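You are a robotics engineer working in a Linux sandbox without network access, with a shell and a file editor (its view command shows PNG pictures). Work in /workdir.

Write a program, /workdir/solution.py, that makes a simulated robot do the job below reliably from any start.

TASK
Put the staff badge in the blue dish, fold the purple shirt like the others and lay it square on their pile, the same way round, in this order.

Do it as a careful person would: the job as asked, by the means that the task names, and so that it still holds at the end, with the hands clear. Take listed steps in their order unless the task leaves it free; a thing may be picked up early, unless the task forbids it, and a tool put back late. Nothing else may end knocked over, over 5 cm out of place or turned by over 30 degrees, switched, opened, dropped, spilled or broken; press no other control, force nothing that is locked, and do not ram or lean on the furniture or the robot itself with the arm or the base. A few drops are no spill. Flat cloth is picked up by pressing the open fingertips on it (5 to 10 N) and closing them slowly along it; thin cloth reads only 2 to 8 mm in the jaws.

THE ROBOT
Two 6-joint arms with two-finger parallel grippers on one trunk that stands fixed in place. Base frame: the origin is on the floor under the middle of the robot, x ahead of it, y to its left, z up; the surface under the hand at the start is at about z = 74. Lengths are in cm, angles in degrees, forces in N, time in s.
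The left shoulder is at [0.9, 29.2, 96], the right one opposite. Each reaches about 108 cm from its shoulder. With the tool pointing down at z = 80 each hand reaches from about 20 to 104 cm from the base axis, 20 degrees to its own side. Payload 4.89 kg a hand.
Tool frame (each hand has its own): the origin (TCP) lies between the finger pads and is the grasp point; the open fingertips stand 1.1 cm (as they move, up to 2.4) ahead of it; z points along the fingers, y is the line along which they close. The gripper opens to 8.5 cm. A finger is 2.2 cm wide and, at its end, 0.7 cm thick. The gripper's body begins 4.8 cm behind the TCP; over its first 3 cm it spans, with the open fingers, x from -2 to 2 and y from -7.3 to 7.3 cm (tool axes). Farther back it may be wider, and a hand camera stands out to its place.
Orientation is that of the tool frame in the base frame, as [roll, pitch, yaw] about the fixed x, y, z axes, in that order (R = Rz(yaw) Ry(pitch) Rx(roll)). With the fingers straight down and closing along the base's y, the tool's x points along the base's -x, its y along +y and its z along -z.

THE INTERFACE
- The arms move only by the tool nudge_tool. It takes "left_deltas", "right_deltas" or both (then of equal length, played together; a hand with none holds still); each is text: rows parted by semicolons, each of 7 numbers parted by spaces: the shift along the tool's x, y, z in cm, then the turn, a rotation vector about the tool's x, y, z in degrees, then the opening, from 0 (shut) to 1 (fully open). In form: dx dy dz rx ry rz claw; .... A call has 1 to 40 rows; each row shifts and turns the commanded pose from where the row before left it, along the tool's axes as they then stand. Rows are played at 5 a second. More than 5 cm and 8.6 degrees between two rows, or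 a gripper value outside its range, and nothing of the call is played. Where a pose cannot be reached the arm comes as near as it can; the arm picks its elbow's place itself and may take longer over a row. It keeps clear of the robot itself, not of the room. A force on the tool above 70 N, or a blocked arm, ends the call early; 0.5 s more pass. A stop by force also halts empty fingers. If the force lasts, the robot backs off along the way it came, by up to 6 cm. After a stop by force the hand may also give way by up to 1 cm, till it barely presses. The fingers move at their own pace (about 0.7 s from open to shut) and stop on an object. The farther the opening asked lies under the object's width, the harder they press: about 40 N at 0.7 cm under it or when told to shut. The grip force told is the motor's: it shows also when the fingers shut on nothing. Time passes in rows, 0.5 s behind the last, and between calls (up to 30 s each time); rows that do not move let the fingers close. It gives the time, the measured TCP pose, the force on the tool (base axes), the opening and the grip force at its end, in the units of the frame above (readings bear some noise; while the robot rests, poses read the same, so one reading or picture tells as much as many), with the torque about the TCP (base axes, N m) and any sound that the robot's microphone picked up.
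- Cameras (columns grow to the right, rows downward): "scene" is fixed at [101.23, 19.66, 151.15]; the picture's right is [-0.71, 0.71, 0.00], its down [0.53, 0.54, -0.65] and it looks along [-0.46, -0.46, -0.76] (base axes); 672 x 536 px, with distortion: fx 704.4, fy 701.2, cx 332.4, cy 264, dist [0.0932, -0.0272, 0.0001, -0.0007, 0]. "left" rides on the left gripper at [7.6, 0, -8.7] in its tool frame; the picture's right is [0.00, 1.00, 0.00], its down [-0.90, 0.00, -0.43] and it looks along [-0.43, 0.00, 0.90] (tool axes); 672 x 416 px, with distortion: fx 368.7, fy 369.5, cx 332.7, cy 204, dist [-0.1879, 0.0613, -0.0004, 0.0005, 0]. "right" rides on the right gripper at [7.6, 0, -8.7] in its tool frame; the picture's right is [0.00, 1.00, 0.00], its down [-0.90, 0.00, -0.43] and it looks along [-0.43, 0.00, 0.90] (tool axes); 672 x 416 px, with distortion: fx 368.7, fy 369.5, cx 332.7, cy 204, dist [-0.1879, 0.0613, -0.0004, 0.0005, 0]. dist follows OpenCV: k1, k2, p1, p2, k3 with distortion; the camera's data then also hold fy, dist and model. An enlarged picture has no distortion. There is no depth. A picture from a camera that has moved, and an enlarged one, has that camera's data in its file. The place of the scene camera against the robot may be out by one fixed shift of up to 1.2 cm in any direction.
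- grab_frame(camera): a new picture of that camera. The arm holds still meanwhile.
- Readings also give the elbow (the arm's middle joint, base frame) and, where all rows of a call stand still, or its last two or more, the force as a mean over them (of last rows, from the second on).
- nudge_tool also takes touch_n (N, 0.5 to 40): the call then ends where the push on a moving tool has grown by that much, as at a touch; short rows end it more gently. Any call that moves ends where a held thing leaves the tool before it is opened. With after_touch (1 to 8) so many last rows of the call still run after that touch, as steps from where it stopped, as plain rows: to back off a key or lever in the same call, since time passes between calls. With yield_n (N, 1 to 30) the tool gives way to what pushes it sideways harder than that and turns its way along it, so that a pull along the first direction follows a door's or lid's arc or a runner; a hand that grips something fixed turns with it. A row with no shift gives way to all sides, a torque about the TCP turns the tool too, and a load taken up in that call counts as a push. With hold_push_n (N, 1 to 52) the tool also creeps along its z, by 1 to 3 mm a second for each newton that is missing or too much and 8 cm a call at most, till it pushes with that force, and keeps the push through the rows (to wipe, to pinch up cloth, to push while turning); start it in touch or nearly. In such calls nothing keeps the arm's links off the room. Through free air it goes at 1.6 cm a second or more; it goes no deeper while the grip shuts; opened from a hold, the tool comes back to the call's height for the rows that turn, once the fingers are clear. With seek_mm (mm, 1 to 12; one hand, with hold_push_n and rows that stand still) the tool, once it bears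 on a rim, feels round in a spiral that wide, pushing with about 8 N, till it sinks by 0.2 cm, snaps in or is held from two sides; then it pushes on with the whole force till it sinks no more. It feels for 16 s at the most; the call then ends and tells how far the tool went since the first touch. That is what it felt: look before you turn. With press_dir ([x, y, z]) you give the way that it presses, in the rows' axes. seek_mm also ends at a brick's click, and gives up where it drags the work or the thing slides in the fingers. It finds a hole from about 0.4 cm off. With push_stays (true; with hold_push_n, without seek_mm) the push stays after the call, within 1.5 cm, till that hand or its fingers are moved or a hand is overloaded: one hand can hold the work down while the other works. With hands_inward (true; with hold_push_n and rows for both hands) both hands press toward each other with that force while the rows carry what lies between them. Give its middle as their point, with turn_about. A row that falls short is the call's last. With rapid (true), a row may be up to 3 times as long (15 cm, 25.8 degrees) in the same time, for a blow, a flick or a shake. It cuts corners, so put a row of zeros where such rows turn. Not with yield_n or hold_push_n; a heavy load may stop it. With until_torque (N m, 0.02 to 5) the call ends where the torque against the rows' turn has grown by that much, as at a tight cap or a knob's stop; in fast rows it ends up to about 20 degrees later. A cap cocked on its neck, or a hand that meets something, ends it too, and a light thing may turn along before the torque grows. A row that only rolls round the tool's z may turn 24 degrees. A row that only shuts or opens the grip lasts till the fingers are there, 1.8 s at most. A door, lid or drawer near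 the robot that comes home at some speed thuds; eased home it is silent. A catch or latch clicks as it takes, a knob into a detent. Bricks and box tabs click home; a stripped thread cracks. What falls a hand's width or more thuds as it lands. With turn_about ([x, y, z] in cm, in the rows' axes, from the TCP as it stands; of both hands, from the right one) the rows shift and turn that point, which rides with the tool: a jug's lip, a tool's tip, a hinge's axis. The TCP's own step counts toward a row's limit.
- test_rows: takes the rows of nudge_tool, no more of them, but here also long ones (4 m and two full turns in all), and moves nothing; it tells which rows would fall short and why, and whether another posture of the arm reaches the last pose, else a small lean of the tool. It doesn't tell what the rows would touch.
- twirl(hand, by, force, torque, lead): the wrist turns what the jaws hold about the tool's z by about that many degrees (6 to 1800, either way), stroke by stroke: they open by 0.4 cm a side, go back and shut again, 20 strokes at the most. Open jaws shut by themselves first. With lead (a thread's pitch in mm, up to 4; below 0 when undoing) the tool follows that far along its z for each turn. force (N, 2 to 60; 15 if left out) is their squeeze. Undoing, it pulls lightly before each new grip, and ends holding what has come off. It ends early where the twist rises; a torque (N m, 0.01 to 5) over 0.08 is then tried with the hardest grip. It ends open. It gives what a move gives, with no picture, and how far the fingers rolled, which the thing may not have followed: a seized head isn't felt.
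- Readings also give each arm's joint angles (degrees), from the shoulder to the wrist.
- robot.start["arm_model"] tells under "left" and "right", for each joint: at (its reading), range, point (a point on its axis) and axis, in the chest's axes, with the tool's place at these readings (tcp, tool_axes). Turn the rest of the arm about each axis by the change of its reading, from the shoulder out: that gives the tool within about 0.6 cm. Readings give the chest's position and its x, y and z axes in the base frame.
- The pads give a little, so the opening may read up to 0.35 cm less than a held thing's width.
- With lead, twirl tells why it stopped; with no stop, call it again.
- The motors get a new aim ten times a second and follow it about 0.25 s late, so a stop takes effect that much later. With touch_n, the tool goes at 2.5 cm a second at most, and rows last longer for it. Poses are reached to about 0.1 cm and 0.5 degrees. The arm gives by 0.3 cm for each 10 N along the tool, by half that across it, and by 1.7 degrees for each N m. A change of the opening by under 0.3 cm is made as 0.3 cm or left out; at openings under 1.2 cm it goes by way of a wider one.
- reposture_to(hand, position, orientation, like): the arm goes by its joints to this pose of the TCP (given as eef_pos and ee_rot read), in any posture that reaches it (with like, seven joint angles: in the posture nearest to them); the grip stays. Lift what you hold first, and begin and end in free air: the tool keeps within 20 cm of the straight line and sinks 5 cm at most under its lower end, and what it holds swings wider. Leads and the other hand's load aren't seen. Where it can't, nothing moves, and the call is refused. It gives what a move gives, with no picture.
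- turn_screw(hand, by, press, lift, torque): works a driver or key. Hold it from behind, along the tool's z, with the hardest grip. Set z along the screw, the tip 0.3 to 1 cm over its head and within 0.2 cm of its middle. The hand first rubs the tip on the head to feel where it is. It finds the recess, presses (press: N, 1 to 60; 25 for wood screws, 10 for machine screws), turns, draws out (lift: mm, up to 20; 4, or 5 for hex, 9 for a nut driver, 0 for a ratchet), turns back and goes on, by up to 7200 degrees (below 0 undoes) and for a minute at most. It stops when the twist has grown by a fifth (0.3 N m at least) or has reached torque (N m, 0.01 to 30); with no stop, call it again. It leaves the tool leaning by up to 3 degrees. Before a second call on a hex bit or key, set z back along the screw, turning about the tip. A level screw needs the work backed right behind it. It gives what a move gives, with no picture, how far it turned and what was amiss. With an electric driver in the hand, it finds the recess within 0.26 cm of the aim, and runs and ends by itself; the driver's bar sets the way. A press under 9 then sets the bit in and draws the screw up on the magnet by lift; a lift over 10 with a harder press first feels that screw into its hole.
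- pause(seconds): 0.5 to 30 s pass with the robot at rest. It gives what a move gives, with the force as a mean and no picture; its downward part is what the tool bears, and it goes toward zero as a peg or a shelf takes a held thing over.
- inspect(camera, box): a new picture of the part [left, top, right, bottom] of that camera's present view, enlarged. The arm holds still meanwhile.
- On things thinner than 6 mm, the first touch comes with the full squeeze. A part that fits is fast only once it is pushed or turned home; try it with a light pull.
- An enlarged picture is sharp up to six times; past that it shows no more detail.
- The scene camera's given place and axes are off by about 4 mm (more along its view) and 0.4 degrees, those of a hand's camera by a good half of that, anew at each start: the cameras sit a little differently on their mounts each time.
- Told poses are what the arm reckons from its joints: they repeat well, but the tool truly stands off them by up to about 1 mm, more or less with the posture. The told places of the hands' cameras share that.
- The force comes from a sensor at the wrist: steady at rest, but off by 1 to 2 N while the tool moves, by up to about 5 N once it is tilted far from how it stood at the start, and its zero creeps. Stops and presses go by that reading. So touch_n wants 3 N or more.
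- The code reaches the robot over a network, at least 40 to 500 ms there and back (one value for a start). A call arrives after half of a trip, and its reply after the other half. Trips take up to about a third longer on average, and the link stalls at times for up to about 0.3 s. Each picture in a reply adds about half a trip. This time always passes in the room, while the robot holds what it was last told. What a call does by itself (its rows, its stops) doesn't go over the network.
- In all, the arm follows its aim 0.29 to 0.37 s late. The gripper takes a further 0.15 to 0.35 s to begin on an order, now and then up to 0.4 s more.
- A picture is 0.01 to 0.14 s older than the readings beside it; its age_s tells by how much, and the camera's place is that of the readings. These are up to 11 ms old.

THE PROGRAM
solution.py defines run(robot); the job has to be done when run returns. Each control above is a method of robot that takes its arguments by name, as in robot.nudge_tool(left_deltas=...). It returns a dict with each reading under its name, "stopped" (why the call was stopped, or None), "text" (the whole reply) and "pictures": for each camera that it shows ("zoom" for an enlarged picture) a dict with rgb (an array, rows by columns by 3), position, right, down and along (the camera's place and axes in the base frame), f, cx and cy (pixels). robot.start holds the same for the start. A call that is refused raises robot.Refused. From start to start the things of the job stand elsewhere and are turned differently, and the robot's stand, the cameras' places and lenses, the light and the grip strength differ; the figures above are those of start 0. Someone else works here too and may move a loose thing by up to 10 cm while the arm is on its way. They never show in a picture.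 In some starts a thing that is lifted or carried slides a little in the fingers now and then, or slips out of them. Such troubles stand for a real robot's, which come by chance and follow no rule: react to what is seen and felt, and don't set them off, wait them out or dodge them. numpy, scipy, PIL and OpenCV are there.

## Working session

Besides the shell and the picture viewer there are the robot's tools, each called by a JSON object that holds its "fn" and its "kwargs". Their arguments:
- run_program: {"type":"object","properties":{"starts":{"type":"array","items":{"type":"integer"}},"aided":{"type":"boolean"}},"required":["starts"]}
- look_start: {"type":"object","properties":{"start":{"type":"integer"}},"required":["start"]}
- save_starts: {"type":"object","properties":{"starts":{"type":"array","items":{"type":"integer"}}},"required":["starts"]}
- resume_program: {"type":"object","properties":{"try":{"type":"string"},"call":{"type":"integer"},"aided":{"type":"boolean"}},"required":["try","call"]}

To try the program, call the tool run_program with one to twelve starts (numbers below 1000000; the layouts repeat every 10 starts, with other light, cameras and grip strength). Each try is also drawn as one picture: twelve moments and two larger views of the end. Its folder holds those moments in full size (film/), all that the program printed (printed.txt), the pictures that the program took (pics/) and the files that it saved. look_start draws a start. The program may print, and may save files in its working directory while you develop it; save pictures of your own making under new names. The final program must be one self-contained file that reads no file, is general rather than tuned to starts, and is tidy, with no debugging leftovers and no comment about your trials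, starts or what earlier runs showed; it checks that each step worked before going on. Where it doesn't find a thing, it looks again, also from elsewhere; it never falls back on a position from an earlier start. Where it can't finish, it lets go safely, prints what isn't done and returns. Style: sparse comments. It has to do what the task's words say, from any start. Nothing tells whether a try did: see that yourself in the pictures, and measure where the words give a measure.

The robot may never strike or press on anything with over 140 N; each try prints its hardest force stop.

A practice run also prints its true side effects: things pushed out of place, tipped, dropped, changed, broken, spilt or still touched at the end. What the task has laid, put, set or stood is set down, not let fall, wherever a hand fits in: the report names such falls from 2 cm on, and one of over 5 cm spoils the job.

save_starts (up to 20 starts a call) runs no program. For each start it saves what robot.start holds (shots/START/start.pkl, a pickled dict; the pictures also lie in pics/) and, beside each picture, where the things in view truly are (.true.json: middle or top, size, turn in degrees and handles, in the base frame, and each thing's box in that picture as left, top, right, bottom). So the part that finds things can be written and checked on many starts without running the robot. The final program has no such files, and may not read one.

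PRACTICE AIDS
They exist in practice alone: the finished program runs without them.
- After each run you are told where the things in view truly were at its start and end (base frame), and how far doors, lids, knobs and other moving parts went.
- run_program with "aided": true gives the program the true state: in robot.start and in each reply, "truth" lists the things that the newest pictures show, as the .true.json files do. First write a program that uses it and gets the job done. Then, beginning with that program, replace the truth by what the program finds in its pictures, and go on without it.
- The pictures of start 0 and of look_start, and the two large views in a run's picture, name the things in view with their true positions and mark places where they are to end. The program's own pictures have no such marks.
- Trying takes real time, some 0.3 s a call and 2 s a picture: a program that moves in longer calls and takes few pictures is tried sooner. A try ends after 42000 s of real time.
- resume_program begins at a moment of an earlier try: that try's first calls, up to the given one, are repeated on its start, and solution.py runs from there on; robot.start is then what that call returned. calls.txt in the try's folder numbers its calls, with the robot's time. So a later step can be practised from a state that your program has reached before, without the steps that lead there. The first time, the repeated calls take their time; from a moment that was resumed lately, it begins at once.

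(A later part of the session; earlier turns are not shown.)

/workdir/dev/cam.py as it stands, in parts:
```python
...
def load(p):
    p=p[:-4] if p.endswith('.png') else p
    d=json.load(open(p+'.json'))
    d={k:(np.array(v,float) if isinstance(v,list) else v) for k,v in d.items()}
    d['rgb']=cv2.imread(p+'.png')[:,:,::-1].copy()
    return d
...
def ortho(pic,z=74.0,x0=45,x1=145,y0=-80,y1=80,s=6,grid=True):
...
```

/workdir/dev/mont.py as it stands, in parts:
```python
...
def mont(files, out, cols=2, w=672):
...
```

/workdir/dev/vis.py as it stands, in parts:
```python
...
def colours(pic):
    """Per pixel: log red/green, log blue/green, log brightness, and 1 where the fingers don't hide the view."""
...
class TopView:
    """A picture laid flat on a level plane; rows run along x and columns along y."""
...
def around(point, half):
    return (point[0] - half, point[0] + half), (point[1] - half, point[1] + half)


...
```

View /workdir/tmp/m.png

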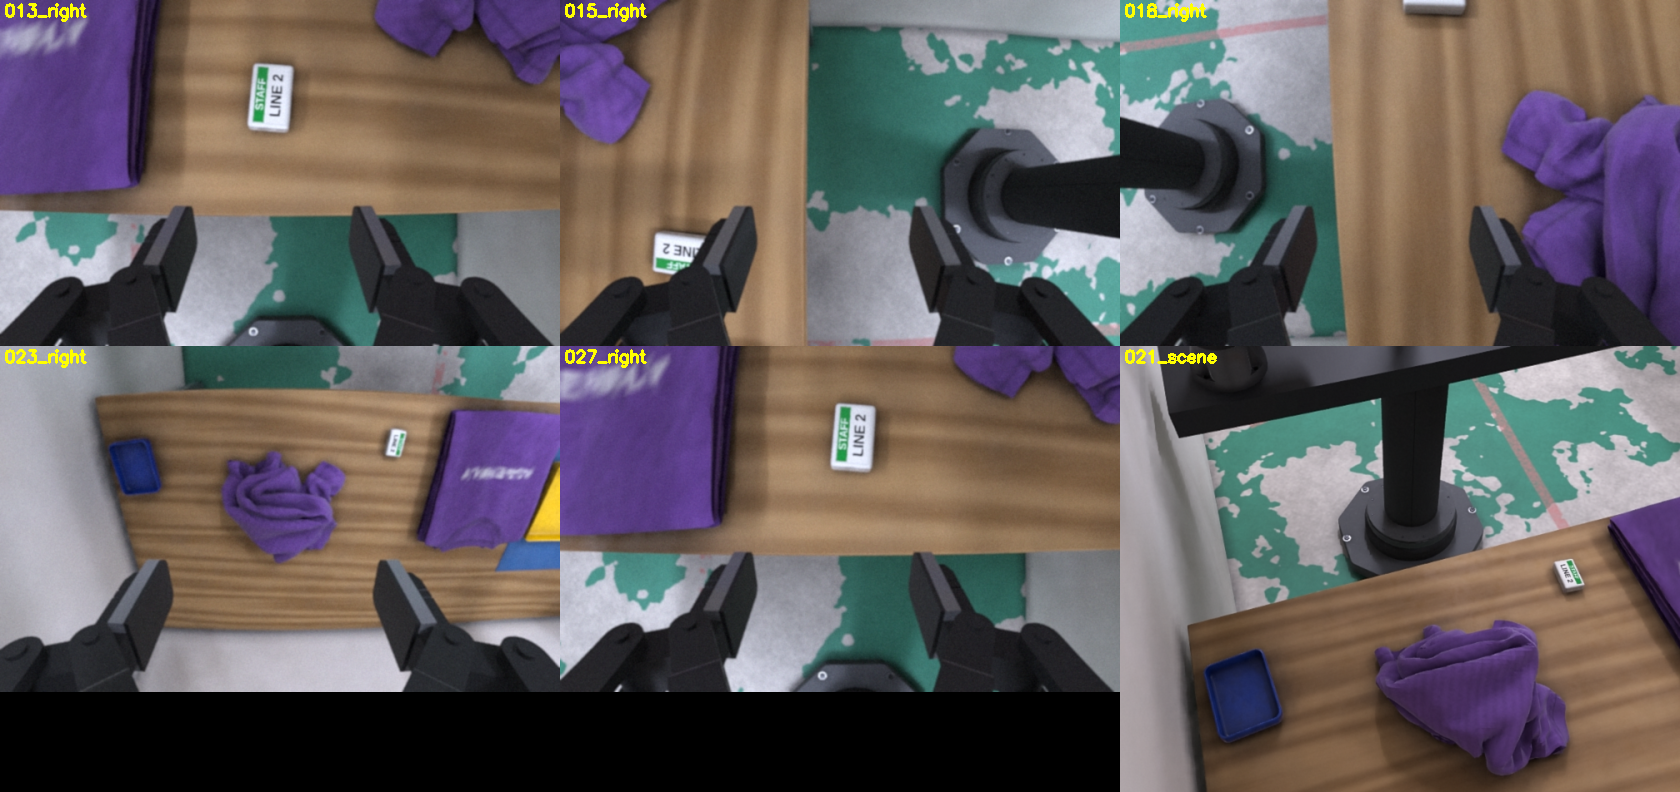

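View /workdir/tmp/m2.png

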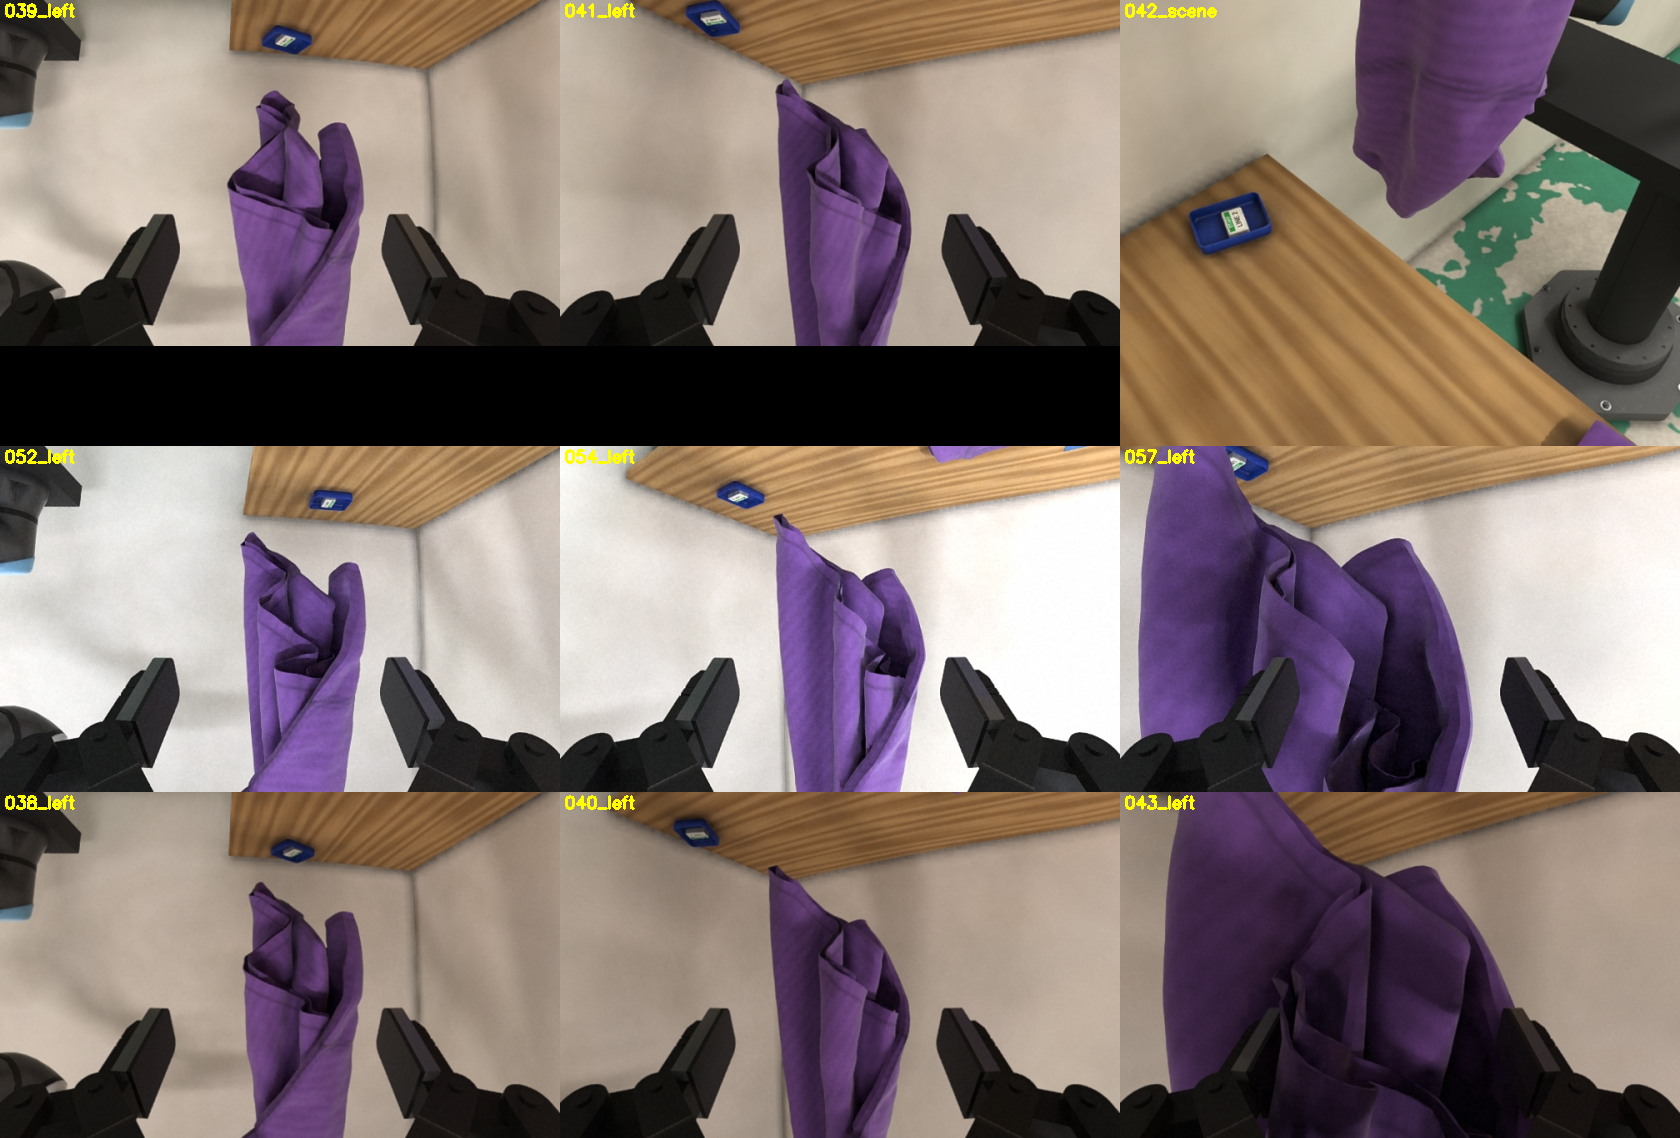

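```bash
cd /workdir/dev; cat cam.py mont.py t2.py; tail -30 ../runs/007_start30/calls.txt | cut -c1-150; tail -22 ../runs/007_start30/printed.txt | cut -c1-250; ls ../runs/007_start30/pics | grep png | tail -8; nproc
```

```text
import json, cv2, numpy as np
def load(p):
    p=p[:-4] if p.endswith('.png') else p
    d=json.load(open(p+'.json'))
    d={k:(np.array(v,float) if isinstance(v,list) else v) for k,v in d.items()}
    d['rgb']=cv2.imread(p+'.png')[:,:,::-1].copy()
    return d
def project(pic,P):
    d=np.asarray(P,float)-pic['position']
    z=d@pic['along']; zz=np.maximum(z,1e-3)
    x=d@pic['right']/zz; y=d@pic['down']/zz
    r2=x*x+y*y
    ok=(z>0.5)&(r2<1.9)
    if 'dist' in pic:
        k1,k2,p1,p2,k3=pic['dist']
        f=1+k1*r2+k2*r2*r2+k3*r2**3
        x,y=x*f+2*p1*x*y+p2*(r2+2*x*x), y*f+p1*(r2+2*y*y)+2*p2*x*y
    u=pic['f']*x+pic['cx']; v=pic.get('fy',pic['f'])*y+pic['cy']
    return np.stack([np.where(ok,u,-1e3),np.where(ok,v,-1e3)],-1)
def ortho(pic,z=74.0,x0=45,x1=145,y0=-80,y1=80,s=6,grid=True):
    xs=x1-(np.arange(int((x1-x0)*s))+.5)/s; ys=y1-(np.arange(int((y1-y0)*s))+.5)/s
    P=np.stack(np.broadcast_arrays(xs[:,None],ys[None,:],z),-1)
    uv=project(pic,P).astype(np.float32)
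    im=cv2.remap(pic['rgb'],uv[...,0],uv[...,1],cv2.INTER_LINEAR)
    if grid:
        for x in range(int(np.ceil(x0/10))*10,int(x1)+1,10):
            r=int((x1-x)*s); im[r:r+1,::3]=(255,255,255); cv2.putText(im,str(x),(2,r-2),0,.4,(255,255,0),1)
        for y in range(int(np.ceil(y0/10))*10,int(y1)+1,10):
            c=int((y1-y)*s); im[::3,c:c+1]=(255,255,255); cv2.putText(im,str(y),(c+2,12),0,.4,(255,255,0),1)
    return im
import sys, cv2, numpy as np, os
def mont(files, out, cols=2, w=672):
    ims=[]
    for f in files:
        im=cv2.imread(f) if isinstance(f,str) else f
        im=cv2.resize(im,(w,int(im.shape[0]*w/im.shape[1])),interpolation=cv2.INTER_AREA)
        if isinstance(f,str): cv2.putText(im,os.path.basename(f)[:-4],(4,16),0,0.55,(0,255,255),2)
        ims.append(im)
    rows=[]
    for i in range(0,len(ims),cols):
        r=ims[i:i+cols]; h=max(x.shape[0] for x in r)
        r=[np.pad(x,((0,h-x.shape[0]),(0,0),(0,0))) for x in r]
        r+= [np.zeros_like(r[0])]*(cols-len(r))
        rows.append(np.hstack(r))
    cv2.imwrite(out,np.vstack(rows))
if __name__=="__main__":
    mont(sys.argv[4:],sys.argv[1],int(sys.argv[2]),int(sys.argv[3]))
import glob,sys,json,numpy as np,time
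from cam import load
from mont import mont
exec(open('base.py').read()+open('vis.py').read())
ims=[];bad=0;tot=0
def tr(n):
    d={}
    for c in ('scene','left','right'):
        for t in json.load(open(f'../shots/{n}/pics/000_{c}.true.json'))['things']: d.setdefault(t['name'],t)
    return d
fs=[(n,f'../shots/{n}/pics/000_{c}.png') for n in range(40) for c in ('scene','left','right')]+[(n,f) for n in range(10) for f in sorted(glob.glob(f'../runs/010_start{n}/pics/*.png')) if '000_' not in f]
for n,f in fs:
    p=load(f); p['on_hand']='scene' not in f; d=tr(n)
    for name,fn,z in (('staff badge',find_badge,74.8),('dish',find_dish,74)):
        c=np.array(d[name].get('centre',d[name].get('top')))
        b=fn(p,z)
        v=TopView(p,75,around(c,4 if name!='dish' else 8)); vis=v.seen.all()
        if b is not None and np.linalg.norm(b.mid-c[:2])>2.2: print('WRONG',f,name,b)
        if vis:
            tot+=1
            if b is None:
                bad+=1; print('miss',f,name)
                u,w=project(p,c).astype(int); im=np.pad(p['rgb'],((50,50),(50,50),(0,0)))[w:w+100,u:u+100,::-1]
                ims.append(np.ascontiguousarray(im))
print(bad,tot)
if ims: mont(ims[:24],'../tmp/a.png',8,200)
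18 41.5 s nudge_tool
19 43.4 s nudge_tool
20 46.9 s nudge_tool
21 47.1 s grab_frame
22 47.4 s grab_frame
23 47.8 s grab_frame
24 50.2 s nudge_tool
25 53.9 s nudge_tool
26 55.8 s nudge_tool
27 58.9 s nudge_tool
28 59.1 s grab_frame
29 59.6 s grab_frame
30 62.5 s nudge_tool
31 62.7 s grab_frame
32 63.0 s grab_frame
33 65.3 s nudge_tool
34 67.6 s nudge_tool
35 72.3 s nudge_tool
36 72.5 s grab_frame
37 72.8 s grab_frame
38 73.2 s grab_frame
39 77.5 s nudge_tool
40 77.7 s grab_frame
41 82.5 s nudge_tool
42 82.7 s grab_frame
43 86.0 s nudge_tool
44 87.5 s nudge_tool
45 90.3 s nudge_tool
46 90.6 s grab_frame
47 90.9 s grab_frame
in real=1126 t=41.5 | l [ 74.4  -2.4 109.2] w=8.51 F=[2.4, 1.2, 0.6] | r [ 63.8  -7.4 169.8] w=0.40 F=[-1.7, 2.9, -3.3]
shut real=1222 t=43.4 | l [ 74.7  -2.6 109.1] w=0.23 F=[2.8, 1.2, 0.4] | r [ 63.7  -7.4 169.8] w=0.40 F=[-1.8, 2.9, -3.5]
spread real=1396 t=46.9 | l [ 80.   30.2 134. ] w=0.23 F=[2.3, -3.1, -1.9] | r [ 80.3 -38.1 134.1] w=0.43 F=[-1.2, 7.2, -2.4]
   truth {'centre': [82.7, -5.5, 118.4], 'corners': [[84.8, 30.8, 131.1], [79.4, 30.3, 135.6], [80.6, -38.2, 132.4], [83.0, -39.9, 132.0]], 'top_z': 137.2, 'own_corners': [[83.7, 15.4, 84.3], [85.4, -28.6, 85.3], [81.4, -38.0, 130.9], [81.6, 30.1, 13
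near real=1628 t=50.2 | l [ 70.   27.3 119.1] w=0.23 F=[2.0, -3.1, -1.6] | r [ 70.  -41.3 119. ] w=0.40 F=[-0.3, 6.5, -2.7]
lay real=1981 t=53.9 | l [98.9 12.9 81.1] w=0.23 F=[1.1, 1.0, -0.4] | r [ 99.2 -27.1  81.2] w=0.40 F=[-0.1, 1.3, -1.3]
open real=2193 t=55.8 | l [98.9 12.9 81. ] w=5.12 F=[0.9, 1.0, -0.3] | r [ 99.2 -27.1  81.1] w=5.15 F=[-0.2, 1.5, -1.5]
away real=2315 t=58.9 | l [ 65.6   9.  109.9] w=5.12 F=[0.8, -0.5, 0.7] | r [ 65.6 -23.4 109.7] w=5.15 F=[-0.7, 0.1, 0.0]
   truth {'centre': [93.9, -8.3, 75.3], 'corners': [[101.5, 18.8, 74.2], [69.3, 12.8, 74.2], [66.5, -31.8, 74.2], [107.9, -30.6, 76.5]], 'top_z': 80.7, 'own_corners': [[70.6, 13.0, 74.2], [67.6, -31.0, 74.2], [98.8, -26.1, 76.6], [98.3, 11.0, 78.1]],
over real=2353 t=62.5 | l [72.5 11.2 79.2] w=4.16 F=[0.2, -0.2, 0.0] | r [ 69.7 -29.1  79.4] w=4.03 F=[0.3, -0.3, 0.2]
press real=2482 t=65.3 | l [72.6 11.1 76.6] w=3.93 F=[-1.3, 0.8, 5.1] | r [ 69.6 -29.2  76.6] w=4.09 F=[-1.1, -0.1, 5.6]
shut real=2624 t=67.6 | l [72.7 11.2 76.7] w=0.26 F=[-0.6, 0.5, 5.7] | r [ 69.6 -29.2  76.7] w=0.49 F=[1.7, 0.9, 5.9]
lift real=2860 t=72.3 | l [ 69.9  12.2 142.8] w=0.23 F=[1.5, 0.9, -1.0] | r [ 70.2 -28.2 142.7] w=0.49 F=[-0.6, 2.4, -2.4]
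   truth {'centre': [73.6, -7.4, 112.8], 'corners': [[77.2, 18.1, 93.4], [70.6, 19.4, 95.4], [73.3, -33.5, 93.2], [78.2, -33.9, 92.6]], 'top_z': 142.8, 'own_corners': [[69.9, 12.7, 132.7], [72.1, -28.0, 139.3], [77.2, -33.5, 91.8], [70.8, 15.6, 95.7]
lay real=3029 t=77.5 | l [ 62.   12.2 122. ] w=0.23 F=[1.5, 0.3, -1.1] | r [ 62.  -28.4 122. ] w=0.49 F=[-0.9, 2.3, -2.7]
   truth {'centre': [61.8, -7.4, 92.2], 'corners': [[59.8, 19.4, 74.4], [54.4, 19.2, 76.2], [56.3, -34.2, 71.7], [66.2, -31.7, 120.3]], 'top_z': 122.1, 'own_corners': [[61.9, 12.7, 112.0], [63.8, -28.1, 118.6], [59.0, -32.1, 71.2], [56.2, 15.8, 75.8]
lay real=3171 t=82.5 | l [98.  12.3 95.9] w=0.23 F=[1.6, 0.6, -0.4] | r [ 98.1 -28.3  96.1] w=0.49 F=[-0.9, 2.6, -1.4]
   truth {'centre': [84.3, -8.1, 78.8], 'corners': [[100.7, 13.8, 92.1], [62.4, 12.7, 74.6], [66.8, -35.0, 74.4], [102.4, -31.7, 94.7]], 'top_z': 96.2, 'own_corners': [[97.7, 12.7, 85.9], [99.8, -28.1, 92.6], [69.2, -30.5, 74.8], [69.7, 10.1, 74.8]],
lay real=3282 t=86.0 | l [76.1 -0.5 79. ] w=0.23 F=[1.4, 0.6, 0.5] | r [ 76.  -15.6  79. ] w=0.49 F=[0.1, 1.1, -0.3]
open real=3336 t=87.5 | l [76.  -0.5 79. ] w=2.90 F=[1.1, 0.5, 0.5] | r [ 76.  -15.6  79. ] w=2.97 F=[-0.1, 1.2, -0.6]
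away real=3386 t=90.3 | l [ 65.5   9.  109.8] w=2.90 F=[1.0, -0.1, 0.5] | r [ 65.5 -23.2 109.7] w=2.97 F=[-0.1, 0.4, -0.1]
   truth {'centre': [80.2, -8.0, 75.1], 'corners': [[91.8, 13.3, 76.1], [62.4, 12.7, 74.6], [66.8, -35.0, 74.4], [91.8, -31.1, 76.0]], 'top_z': 79.3, 'own_corners': [[81.2, 2.9, 75.2], [76.4, -15.7, 75.0], [69.2, -30.5, 74.8], [69.7, 10.1, 74.8]], 'l
041_right.png
047_scene.png
048_left.png
049_right.png
051_scene.png
053_scene.png
058_right.png
059_left.png
2
```

```bash
cd /workdir/dev; cat e4.py | sed -n 90,199p; ls ../runs/007_start30/pics | grep png | tr '\n' ' '; python3 - <<'E'
from cam import *
from mont import mont
R='../runs/007_start30/pics/'
ims=[ortho(load(R+f),74.5,50,115,-50,35,8)[:,:,::-1].copy() for f in ('058_right.png','059_left.png')]
mont(ims+[R+'051_scene.png',R+'053_scene.png'],'../tmp/m.png',2,760)
E
```

```text
    badge(g)
    h = "right"
    mv(g, "above", {h: (vec(77, -9.5, 90), down(0), 4.5 / 8.5), "left": view_pose("left")}, {h: (vec(77, -9.5, 80),)})
    if k == 0:
        from_ = g.look("left")
        robot.inspect(camera="left", box=[0, 100, 300, 286]); robot.inspect(camera="left", box=[372, 100, 672, 286])
    mv(g, "press", {h: (vec(77, -9.5, 76.5),), "step": 1.8})
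    shut(g, [h], k % 2)
    mv(g, "hang", {h: (g.pos[h] + vec(-5, 0, 35), facing(20, 30))}, {h: hang_pose(h, (0, 30, -15)[k % 3])})
    t = tru(g, robot.grab_frame(camera="left"))
    if g.width(h) < 0.05:
        return
    air(g, "left", t["own_corners"][3])
    yc, H = -4.0, 34.3
    rl, rr = facing(-5, 55), facing(-5, 55)
    mv(g, "spread", both(80, yc, 134, H, rl, rr))
    tru(g, robot.grab_frame(camera="scene")); g.look("left"); g.look("right")
    if k >= 8:
        hem_way(g, k, yc, H)
        return
    lo_l, lo_r = facing(0, 15), down(0, 20, -60)
    # hem first
    mv(g, "far", both(101, yc, 124, H), both(101, yc, 116, H, step=3))
    tru(g, robot.grab_frame(camera="scene"))
    a = k // 2
    if a == 0:
        mv(g, "lay", both(92, yc, 104, H), both(62, yc, 82, H, lo_l, lo_r), both(58, yc, 80, H), both(68, yc, 80, H, step=2.5))
    elif a == 1:
        mv(g, "lay", both(92, yc, 104, H), both(62, yc, 88, H, lo_l, lo_r), both(69, yc, 80, H, step=2.5))
    elif a == 2:
        mv(g, "lay", both(92, yc, 104, H), both(66, yc, 86, H, down(0, 20, 180), down(0, 25, -120)), both(70, yc, 80, H - 2.5, step=2.5))
    else:
        mv(g, "lay", both(90, yc, 104, H), both(54, yc, 84, H, lo_l, lo_r), both(54, yc, 78, H), both(69, yc, 80, H, step=2.5))
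    tru(g, robot.grab_frame(camera="scene")); g.look("left"); g.look("right")
    x = g.pos["left"][0]
    for h in ("right", "left"):
        s = SIDE[h]
        r = down(0, 15, -s * 60)
        mv(g, "sleeve", {h: (vec(x, yc + s * 25, 88),)}, {h: (vec(x, yc + s * 9, 87), r)}, {h: (vec(x, yc - s * 4.5, 78.5),), "step": 3})
        mv(g, "open", {h: (None, None, 0.4)})
        if h == "right":
            t = top_view(g, h, "look") if False else None
            mv(g, "away", {h: (g.pos[h] + vec(0, 0, 8),)}, {h: aim(vec(58, -24, 118), vec(80, -8, 74), (1, 0, 0))})
            tru(g, robot.grab_frame(camera=h))
        else:
            mv(g, "away", {h: (g.pos[h] + vec(0, 0, 8),)}, {h: aim(vec(58, 16, 118), vec(80, 0, 74), (1, 0, 0))})
            g.look("right")
            t = tru(g, robot.grab_frame(camera=h))
    nx, ny = t["neck"][:2]
    U = (11.0, 9.0)[k % 2]
    px = max(nx + 3.5, 61.7)
    rl, rr = down(-90, 20, -90), down(90, 20, 90)
    w = 4.5
    def tip(y, r): return vec(px, y, 74.55) - r[:, 2] * ext(w)
    pl, pr = tip(ny + U, rl), tip(ny - U, rr)
    mv(g, "over", {"left": (pl + UP * 12, rl, w / 8.5), "right": (pr + UP * 12, rr, w / 8.5)}, {"left": (pl + UP * 3,), "right": (pr + UP * 3,)})
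    g.look("left"); g.look("right")
    mv(g, "press", {"left": (pl,), "right": (pr,), "step": 1.5})
    shut(g, HANDS, k % 2)
    U += 0.8
    mv(g, "lift", both(px + 8, ny, 105, U), both(75, ny, 140, U, down(-90, 45, -30), down(90, 45, 30)))
    tru(g, robot.grab_frame(camera="scene")); g.look("left"); g.look("right")
    Y = 28.9
    mv(g, "carry", both(80, Y, 139, U, down(-90, 65, -15), down(70, 70, 35)), both(83, Y, 134, U, step=2))
    tru(g, robot.grab_frame(camera="scene"))
    mv(g, "lay", both(78, Y, 130, U), both(59, Y, 110, U, down(-90, 40, -15), down(90, 45, 35)), both(61, Y, 106, U), step=3)
    tru(g, robot.grab_frame(camera="scene"))
    mv(g, "lay", both(70, Y, 102, U), both(91, Y, 82, U, down(-90, 25, -15), down(90, 45, 35)), both(92, Y, 81, U), step=3)
    mv(g, "open", {h: (None, None, 0.3) for h in HANDS})
    mv(g, "away", {"left": (g.pos["left"] + vec(4, 0, 8),), "right": (g.pos["right"] + vec(0, -1, 8),)},
       {"left": aim(vec(66, 29, 122), vec(80, 29, 74), (1, 0, 0)), "right": aim(vec(50, -8, 108), vec(80, 29, 76), (0, 0, 1))})
    tru(g, robot.grab_frame(camera="left")); g.look("right")

def hem_way(g, k, yc, H):
    # hem laid on the table, the rest heaped behind it
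    mv(g, "near", both(68, yc - 3, 125, H, None, facing(-15, 55)), both(70, yc - 3, 119, H, step=3))
    mv(g, "lay", both(78, yc - 3, 113, H), both(98, yc - 3, 95, H - 4, facing(-10, 35), facing(-10, 30)), both(99, yc - 3, 81, 20))
    mv(g, "open", {h: (None, None, 0.6) for h in HANDS})
    mv(g, "away", {h: (g.pos[h] + vec(-3, 0, 12),) for h in HANDS},
       {"left": aim(vec(58, 12, 118), vec(80, -4, 74), (1, 0, 0)), "right": aim(vec(58, -26, 118), vec(80, -12, 74), (1, 0, 0))})
    g.look("right")
    t = tru(g, g.robot.grab_frame(camera="left"))
    c = sorted(t["own_corners"][:2], key=lambda p: -p[1])
    w = 4.0
    yaw = 45 if k % 2 else 0
    rl, rr = down(yaw), down(-yaw)
    pl = vec(c[0][0] + 2, c[0][1] - 1.8, 74.1 + ext(w)); pr = vec(c[1][0] + 2, c[1][1] + 1.8, 74.1 + ext(w))
    mv(g, "over", {"left": (pl + UP * 12, rl, w / 8.5), "right": (pr + UP * 12, rr, w / 8.5)}, {"left": (pl + UP * 3,), "right": (pr + UP * 3,)})
    g.look("left"); g.look("right")
    mv(g, "press", {"left": (pl,), "right": (pr,), "step": 1.5})
    shut(g, HANDS, k // 2 % 2)
    U = 20.3
    yc = -8
    rl, rr = down(yaw, 40, -15), down(-yaw, 40, 10)
    mv(g, "lift", both(76, yc, 105, U), both(70, yc, 143, U, rl, rr), {"n": 3})
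    tru(g, g.robot.grab_frame(camera="scene")); g.look("left"); g.look("right")
    if k < 10:
        mv(g, "lay", both(50, yc, 140, U), both(50, yc, 124, U), both(62, yc, 122, U))
    else:
        mv(g, "lay", both(62, yc, 136, U), both(65, yc, 131, U, step=2.5))
    tru(g, g.robot.grab_frame(camera="scene"))
    mv(g, "lay", *([both(76, yc, 124, U)] if k < 10 else [both(72, yc, 126, U)]), both(100, yc, 102, U), both(98, yc, 96, U))
    tru(g, g.robot.grab_frame(camera="scene"))
    V = U if k % 2 == 0 else 7.5
    mv(g, "lay", both(90, yc, 93, (U + V) / 2, down(yaw, 20, -40), down(-yaw, 20, 40)), both(76, yc, 79, V), step=3)
    mv(g, "open", {h: (None, None, 0.35) for h in HANDS})
    mv(g, "away", {h: (g.pos[h] + vec(0, SIDE[h] * 2, 12),) for h in HANDS},
       {"left": aim(vec(58, 12, 118), vec(80, -4, 74), (1, 0, 0)), "right": aim(vec(58, -26, 118), vec(80, -12, 74), (1, 0, 0))})
    g.look("right")
    t = tru(g, g.robot.grab_frame(camera="left"))
000_left.png 000_right.png 000_scene.png 002_right.png 012_right.png 020_left.png 022_left.png 028_scene.png 029_left.png 030_right.png 037_right.png 038_left.png 040_left.png 041_right.png 047_scene.png 048_left.png 049_right.png 051_scene.png 053_scene.png 058_right.png 059_left.png 
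```

View /workdir/tmp/m.png

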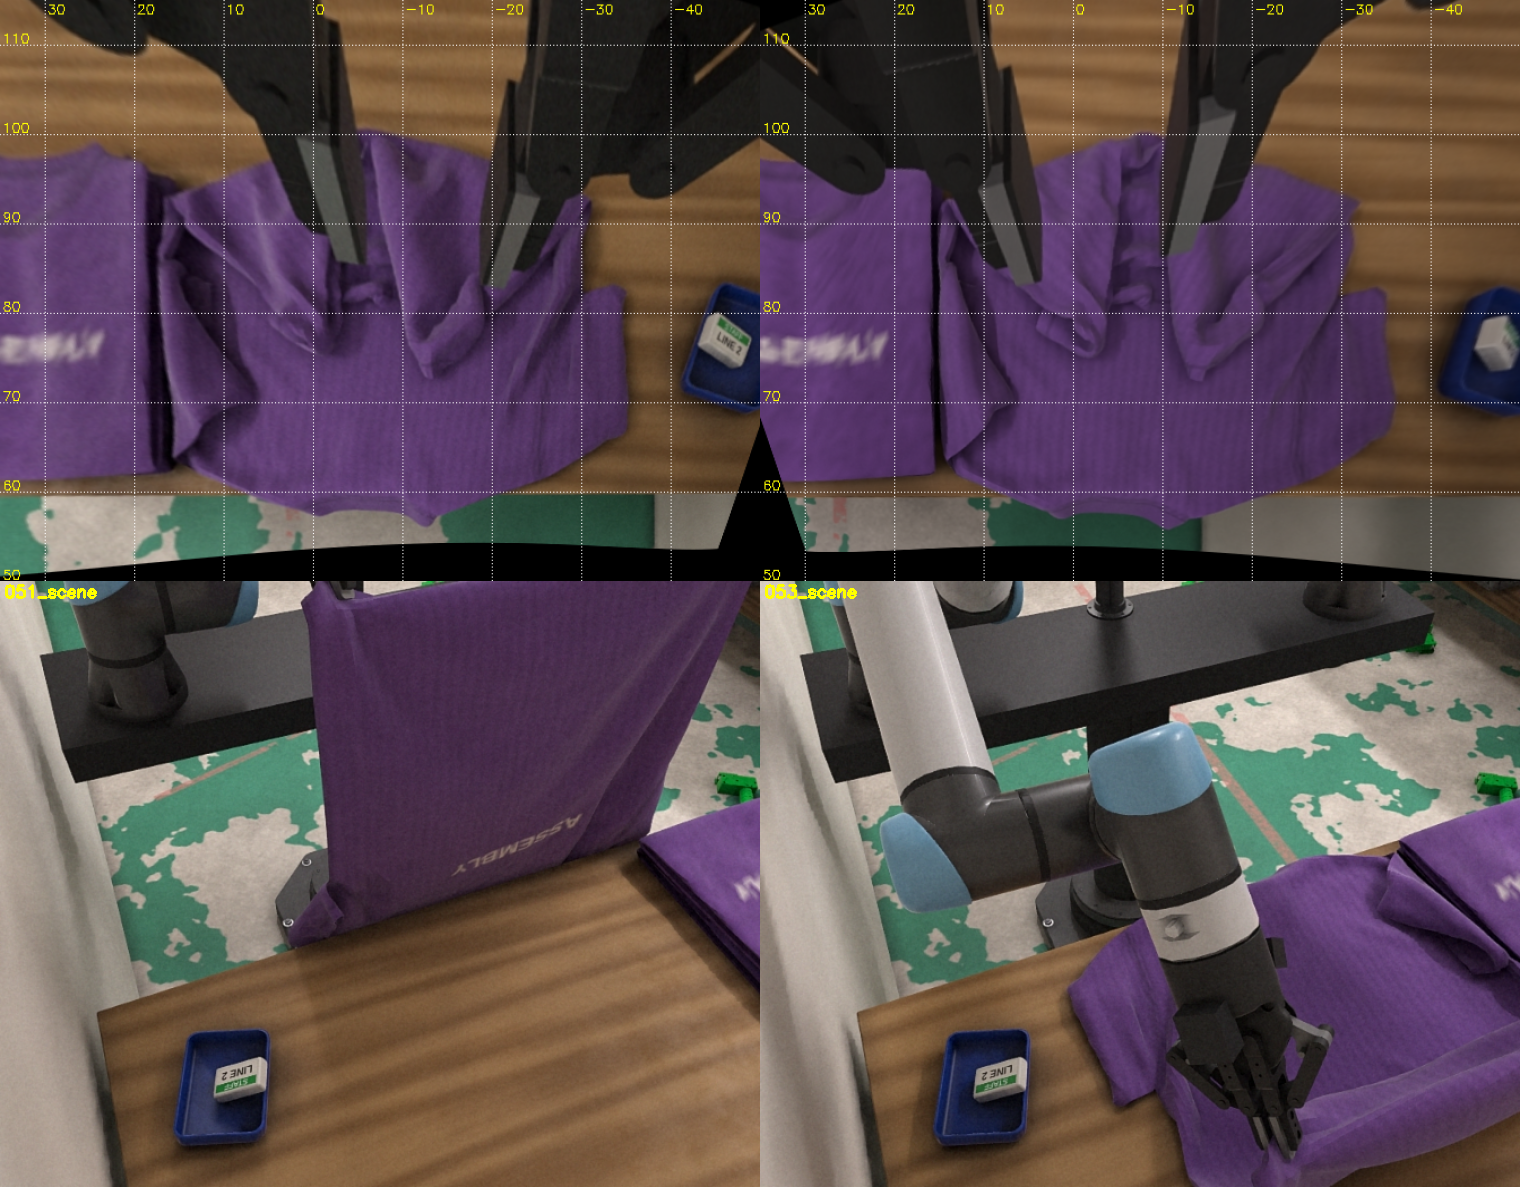

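```bash
cd /workdir/dev; cat > tb.py <<'E'
import glob,sys,json,numpy as np
from cam import load
from mont import mont
exec(open('core.py').read()+open('vis.py').read())
for f,c in (('011_start1/pics/013_right',None),('011_start3/pics/013_right',None),('011_start0/pics/020_right',None),('011_start0/pics/021_left',None),('011_start3/pics/034_right',None),('011_start8/pics/021_right',None)):
    p=load('../runs/'+f); p['on_hand']=True
    c=colours(p)
    if 'start1' in f:
        print(c[110:130,345:350].mean((0,1)), c[100:130,310:313].mean((0,1)), np.median(c[...,2]), c[100:130,400:420].mean((0,1)))
        v=TopView(p,74.9,around((68,3),17),12); print(np.median(v.light[v.seen]))
E
python3 tb.py; R=../runs; python3 mont.py ../tmp/m.png 3 560 $R/011_start0/pics/013_right.png $R/011_start0/pics/020_right.png $R/011_start0/pics/028_right.png $R/011_start3/pics/013_right.png $R/011_start3/pics/034_right.png $R/011_start8/pics/021_right.png; python3 -c "
import json
for n in (1,):
  for t in json.load(open(f'../shots/{n}/pics/000_scene.true.json'))['things']: print(t)
"
```

```text
[1.2819290e-04 5.8107886e-02 5.1909356e+00 1.0000000e+00] [-0.3139907  -0.14346568  5.120133    1.        ] 4.5985336 [ 0.22036514 -0.27622142  4.7226443   1.        ]
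4.6335955
{'name': 'staff badge', 'centre': [70.0, 4.0, 74.8], 'size': [5.6, 3.4, 1.6], 'yaw': -5.0, 'tilt': 0, 'foot_top_z': [74.0, 75.6], 'box': [519, 256, 557, 297]}
{'name': 'dish', 'top': [75.1, -51.5, 74.4], 'size': [8.4, 11.4], 'yaw': -85.0}
{'name': 'purple work shirt', 'centre': [84.8, -19.8, 77.7], 'corners': [[77.2, -6.4, 74.2], [74.3, -31.2, 75.1], [93.4, -24.3, 79.8], [96.6, -10.0, 74.1]], 'top_z': 84.8, 'own_corners': [[75.0, -23.8, 74.2], [84.3, -16.5, 74.3], [75.7, -8.5, 74.1], [80.0, -25.5, 74.1]], 'lies_open': 0.14, 'neck': [95.5, -9.6, 74.2], 'box': [305, 329, 540, 517]}
{'name': 'blue dish', 'centre': [75.1, -51.5, 75.2], 'size': [9.0, 12.0, 2.5], 'yaw': -85.0, 'tilt': 0, 'foot_top_z': [74.0, 76.5], 'box': [99, 364, 197, 477]}
{'name': 'folded purple shirt', 'centre': [79.7, 28.9, 76.9], 'size': [28.6, 37.2, 2.0], 'yaw': -89.0, 'tilt': 0, 'foot_top_z': [76.0, 77.9], 'box': [588, 179, 679, 348]}
{'name': 'folded purple shirt', 'centre': [81.5, 28.2, 74.9], 'size': [28.6, 37.2, 2.0], 'yaw': -91.0, 'tilt': 0, 'foot_top_z': [73.6, 76.2], 'box': [585, 213, 679, 376]}
```

View /workdir/tmp/m.png

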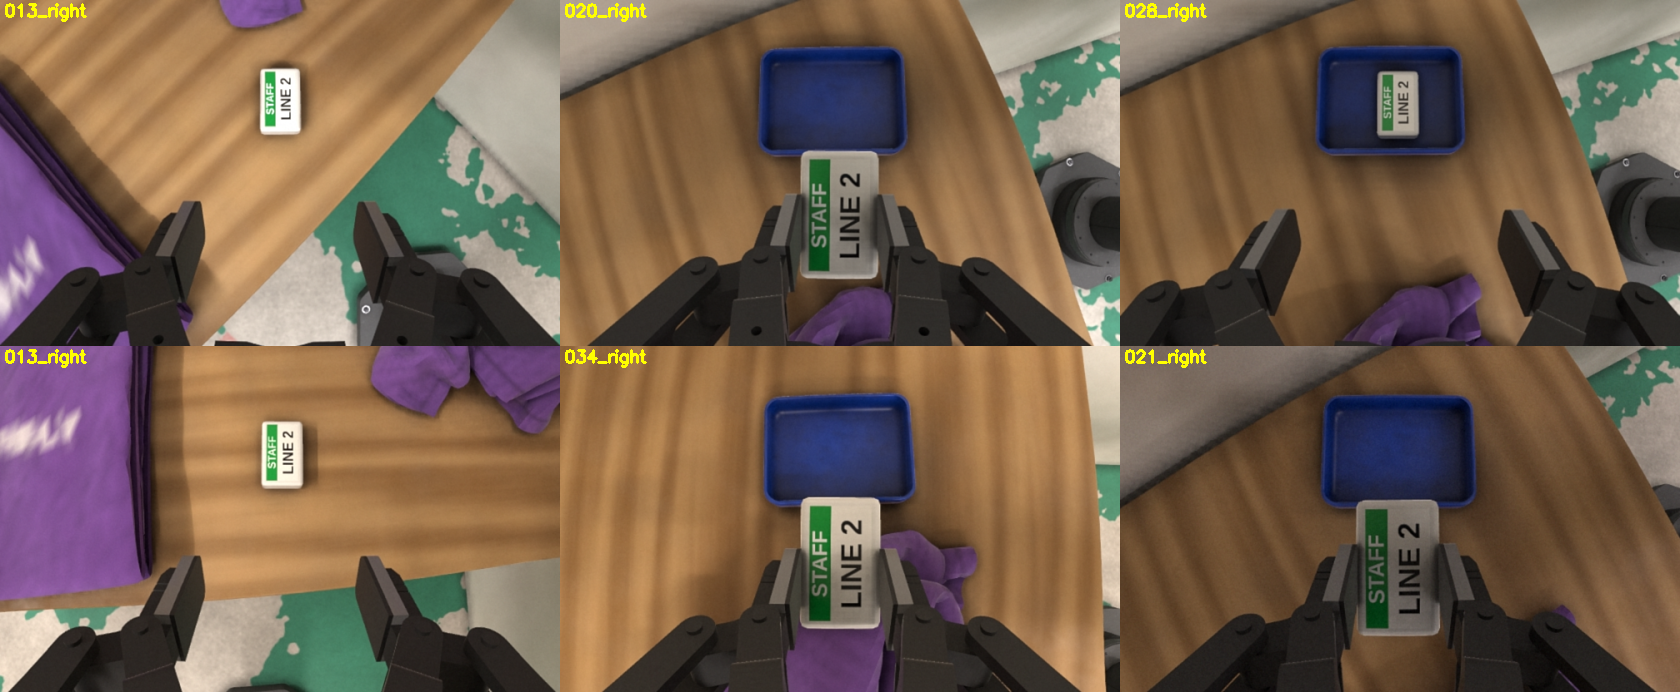

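```bash
cd /workdir/dev; python3 - <<'E'
import json,numpy as np,math
for n in list(range(10))+[10,11,12,13,23,33]:
    d={}
    for c in ('scene','left','right'):
        for t in json.load(open(f'../shots/{n}/pics/000_{c}.true.json'))['things']:
            if t['name']=='folded purple shirt' and t['centre'][2]<76: continue
            d.setdefault(t['name'],t)
    p=d.get('folded purple shirt'); D=d['blue dish']; a=math.radians(D['yaw'])
    hy=(abs(math.sin(a))*9+abs(math.cos(a))*12)/2; hx=(abs(math.cos(a))*9+abs(math.sin(a))*12)/2
    if p: 
        px,py=p['centre'][:2]
        print(n,'pile',p['centre'],p['yaw'],'dish x %.1f..%.1f (from edge) gap %.1f'%(D['centre'][0]-hx-(px-19.8),D['centre'][0]+hx-(px-19.8),py-14.3-D['centre'][1]-hy), 'shirt', d['purple work shirt']['centre'], [k for k in d if k not in ('folded purple shirt','blue dish','dish','purple work shirt','staff badge')])
    else: print(n,'no pile',D['centre'])
E
cat fake.py chk5.py; grep -l "left the tool" ../runs/*/printed.txt; grep -h "left the tool" ../runs/*/printed.txt | cut -c1-200
```

```text
0 pile [79.7, 28.9, 76.9] -89.0 dish x 8.5..22.9 (from edge) gap 55.4 shirt [84.8, -19.8, 77.7] []
1 pile [79.7, 28.9, 76.9] -89.0 dish x 8.8..21.6 (from edge) gap 61.1 shirt [84.8, -19.8, 77.7] []
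2 pile [84.7, 23.9, 76.9] -89.0 dish x 10.3..24.7 (from edge) gap 49.7 shirt [89.8, -24.8, 77.7] []
"""Kinematic stand-in: checks rows, reach and time, with vision replaced by known numbers."""
import sys, pickle, json, runpy, numpy as np
from scipy.spatial.transform import Rotation
class Fake:
    class Refused(Exception): pass
    def __init__(s, n):
        s.start = pickle.load(open(f"/workdir/shots/{n}/start.pkl", "rb"))
        s.things = {}
        for c in ("scene", "left", "right"):
            for t in json.load(open(f"/workdir/shots/{n}/pics/000_{c}.true.json"))["things"]: s.things.setdefault(t["name"], t)
        s.off = np.array(s.things['purple work shirt']['centre'][:2]) - (84.8, -19.8)
        s.st = dict(s.start); s.t = 0; s.floor = 0.3
    def nudge_tool(s, **kw):
        st = dict(s.st); n = 0; st["stopped"] = None
        for h in ("left", "right"):
            if h + "_deltas" in kw:
                p = np.array(st[h + "_eef_pos"]); r = Rotation.from_euler("xyz", st[h + "_ee_rot"], degrees=True).as_matrix()
                rows = kw[h + "_deltas"].split(";"); n = len(rows); assert n <= 40
                k = 3 if kw.get("rapid") else 1
                for row in rows:
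                    v = np.array(row.split(), float)
                    assert np.linalg.norm(v[:3]) <= 5 * k and (np.linalg.norm(v[3:6]) <= 8.6 * k) and 0 <= v[6] <= 1, row
                    p = p + r @ v[:3]; r = r @ Rotation.from_rotvec(v[3:6], degrees=True).as_matrix()
                st[h + "_eef_pos"] = list(p); st[h + "_ee_rot"] = list(Rotation.from_matrix(r).as_euler("xyz", degrees=True)); st[h + "_grip_width"] = max(s.floor, v[6] * 8.5)
        s.t += n * 0.2 + 0.9; st["t"] = s.t; s.st = st
        return st
    def grab_frame(s, camera): return s.start
    def pause(s, seconds): return s.st
import sys, glob, numpy as np, io, contextlib
from fake import Fake
from cam import load
G={}; exec(open('/workdir/solution.py').read(),G); globals().update({k:v for k,v in G.items() if k!='load'})
for n in range(10):
    f=Fake(n); o=f.off
    class T(Dev):
        def survey(s):
            s.table=74; s.edge=59.9+o[0]; s.wall=-58.5+o[1]; s.pile_top=77.3; s.pile=Box(vec(79.2,29)+o,35.5,28.8,0,.9); s.heap=vec(84.8,-19.6)+o
            s.go({h:s.lookout(h) for h in HANDS}); f.floor=3.4; return [1]
        def pick_shirt(s):
            f.floor=.3
            s.go({"right": (s.pos["right"] + vec(0, 6, 6),)},{"right": s.overhead("right", s.heap[0] - 3, max(s.heap[1] + 8, s.wall + 26))})
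            s.go({"left": s.watch("left", 30)})
            return s.pinch({"right": (vec(77.5,-9.5)+o, down())})
        def overhang(s,v,h,inset): return s.lane+SIDE[h]*20.3,4
        def save(s): pass
    b,d=f.things['staff badge'],f.things['dish']
    B=Box(vec(*b['centre'][:2]),5.6,3.4,b['yaw'],1); D=Box(vec(*d['top'][:2]),12,9,(d['yaw']+180)%180-90,1)
    def fb(pic,z,box,plain=False):
        if abs(z-75.3)<.01: return B._replace(mid=D.mid,yaw=D.yaw+90)
        return B if z<76 else None
    G['find_badge']=fb; G['find_dish']=lambda *a:D
    G['hanging_tips']=lambda *a:[vec(60,-11,97),vec(74,-2,105.5)]; G['outline_tips']=lambda *a:[]
    G['Dev']=T
    buf=io.StringIO()
    with contextlib.redirect_stdout(buf): G['run'](f)
    L=buf.getvalue().split('\n')
    print(n,round(f.t),[l.split('||')[0] for l in L if ' badge' in l]); print('\n'.join(l for l in L if 'WARN' in l))
    if n==-1: print('\n'.join(l[:170] for l in L))
../runs/007_start10/printed.txt
lift real=3435 t=81.8 | l [72.   6.  92.5] w=0.44 F=[0.6, 2.2, -1.0] | r [ 72.  -13.5  92.8] w=0.00 F=[1.1, -0.7, 0.1] STOP stopped in row 5 (right hand): the held thing left the tool; the commanded pTraceback (most recent call last):
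  File "<stdin>", line 8, in <module>
KeyError: 'blue dish'
```

```bash
cd /workdir/dev; python3 - <<'E'
import json,numpy as np,math
for n in list(range(10))+[10,11,12,13,23,33]:
    d={}
    for c in ('scene','left','right'):
        for t in json.load(open(f'../shots/{n}/pics/000_{c}.true.json'))['things']:
            d.setdefault(t['name'],t)
    s=d['purple work shirt']['centre']; px,py=s[0]-5.1,s[1]+48.7
    D=d['dish']; a=math.radians(D['yaw']); c=D['top']
    hy=(abs(math.sin(a))*9+abs(math.cos(a))*12)/2; hx=(abs(math.cos(a))*9+abs(math.sin(a))*12)/2
    hy=(abs(math.sin(a))*9+abs(math.cos(a))*12)/2
    print(n,'pile %.1f %.1f'%(px,py),D['yaw'],'dish x %.1f..%.1f (from edge) gap %.1f'%(c[0]-hx-(px-19.8),c[0]+hx-(px-19.8),py-14.3-c[1]-hy), 'hy %.1f'%hy)
E
```

```text
0 pile 79.7 28.9 -110.0 dish x 8.5..22.9 (from edge) gap 55.4 hy 6.3
1 pile 79.7 28.9 -85.0 dish x 8.8..21.6 (from edge) gap 61.1 hy 5.0
2 pile 84.7 23.9 -69.0 dish x 10.3..24.7 (from edge) gap 49.7 hy 6.4
3 pile 84.7 13.9 -88.0 dish x 19.4..31.8 (from edge) gap 49.1 hy 4.7
4 pile 79.7 18.9 -58.0 dish x 17.6..32.6 (from edge) gap 52.8 hy 7.0
5 pile 79.7 28.9 -66.0 dish x 17.5..32.1 (from edge) gap 53.4 hy 6.6
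6 pile 79.7 18.9 -86.0 dish x 11.4..24.0 (from edge) gap 58.0 hy 4.9
7 pile 84.7 23.9 -86.0 dish x 19.5..32.1 (from edge) gap 55.8 hy 4.9
8 pile 79.7 18.9 -119.0 dish x 12.7..27.5 (from edge) gap 56.7 hy 6.8
9 pile 79.7 18.9 -81.0 dish x 18.6..31.8 (from edge) gap 52.1 hy 5.4
10 pile 79.7 28.9 -110.0 dish x 8.5..22.9 (from edge) gap 55.4 hy 6.3
11 pile 79.7 28.9 -85.0 dish x 8.8..21.6 (from edge) gap 61.1 hy 5.0
12 pile 84.7 23.9 -69.0 dish x 10.3..24.7 (from edge) gap 49.7 hy 6.4
13 pile 84.7 13.9 -88.0 dish x 19.4..31.8 (from edge) gap 49.1 hy 4.7
23 pile 84.7 13.9 -88.0 dish x 19.4..31.8 (from edge) gap 49.1 hy 4.7
33 pile 84.7 13.9 -88.0 dish x 19.4..31.8 (from edge) gap 49.1 hy 4.7
```

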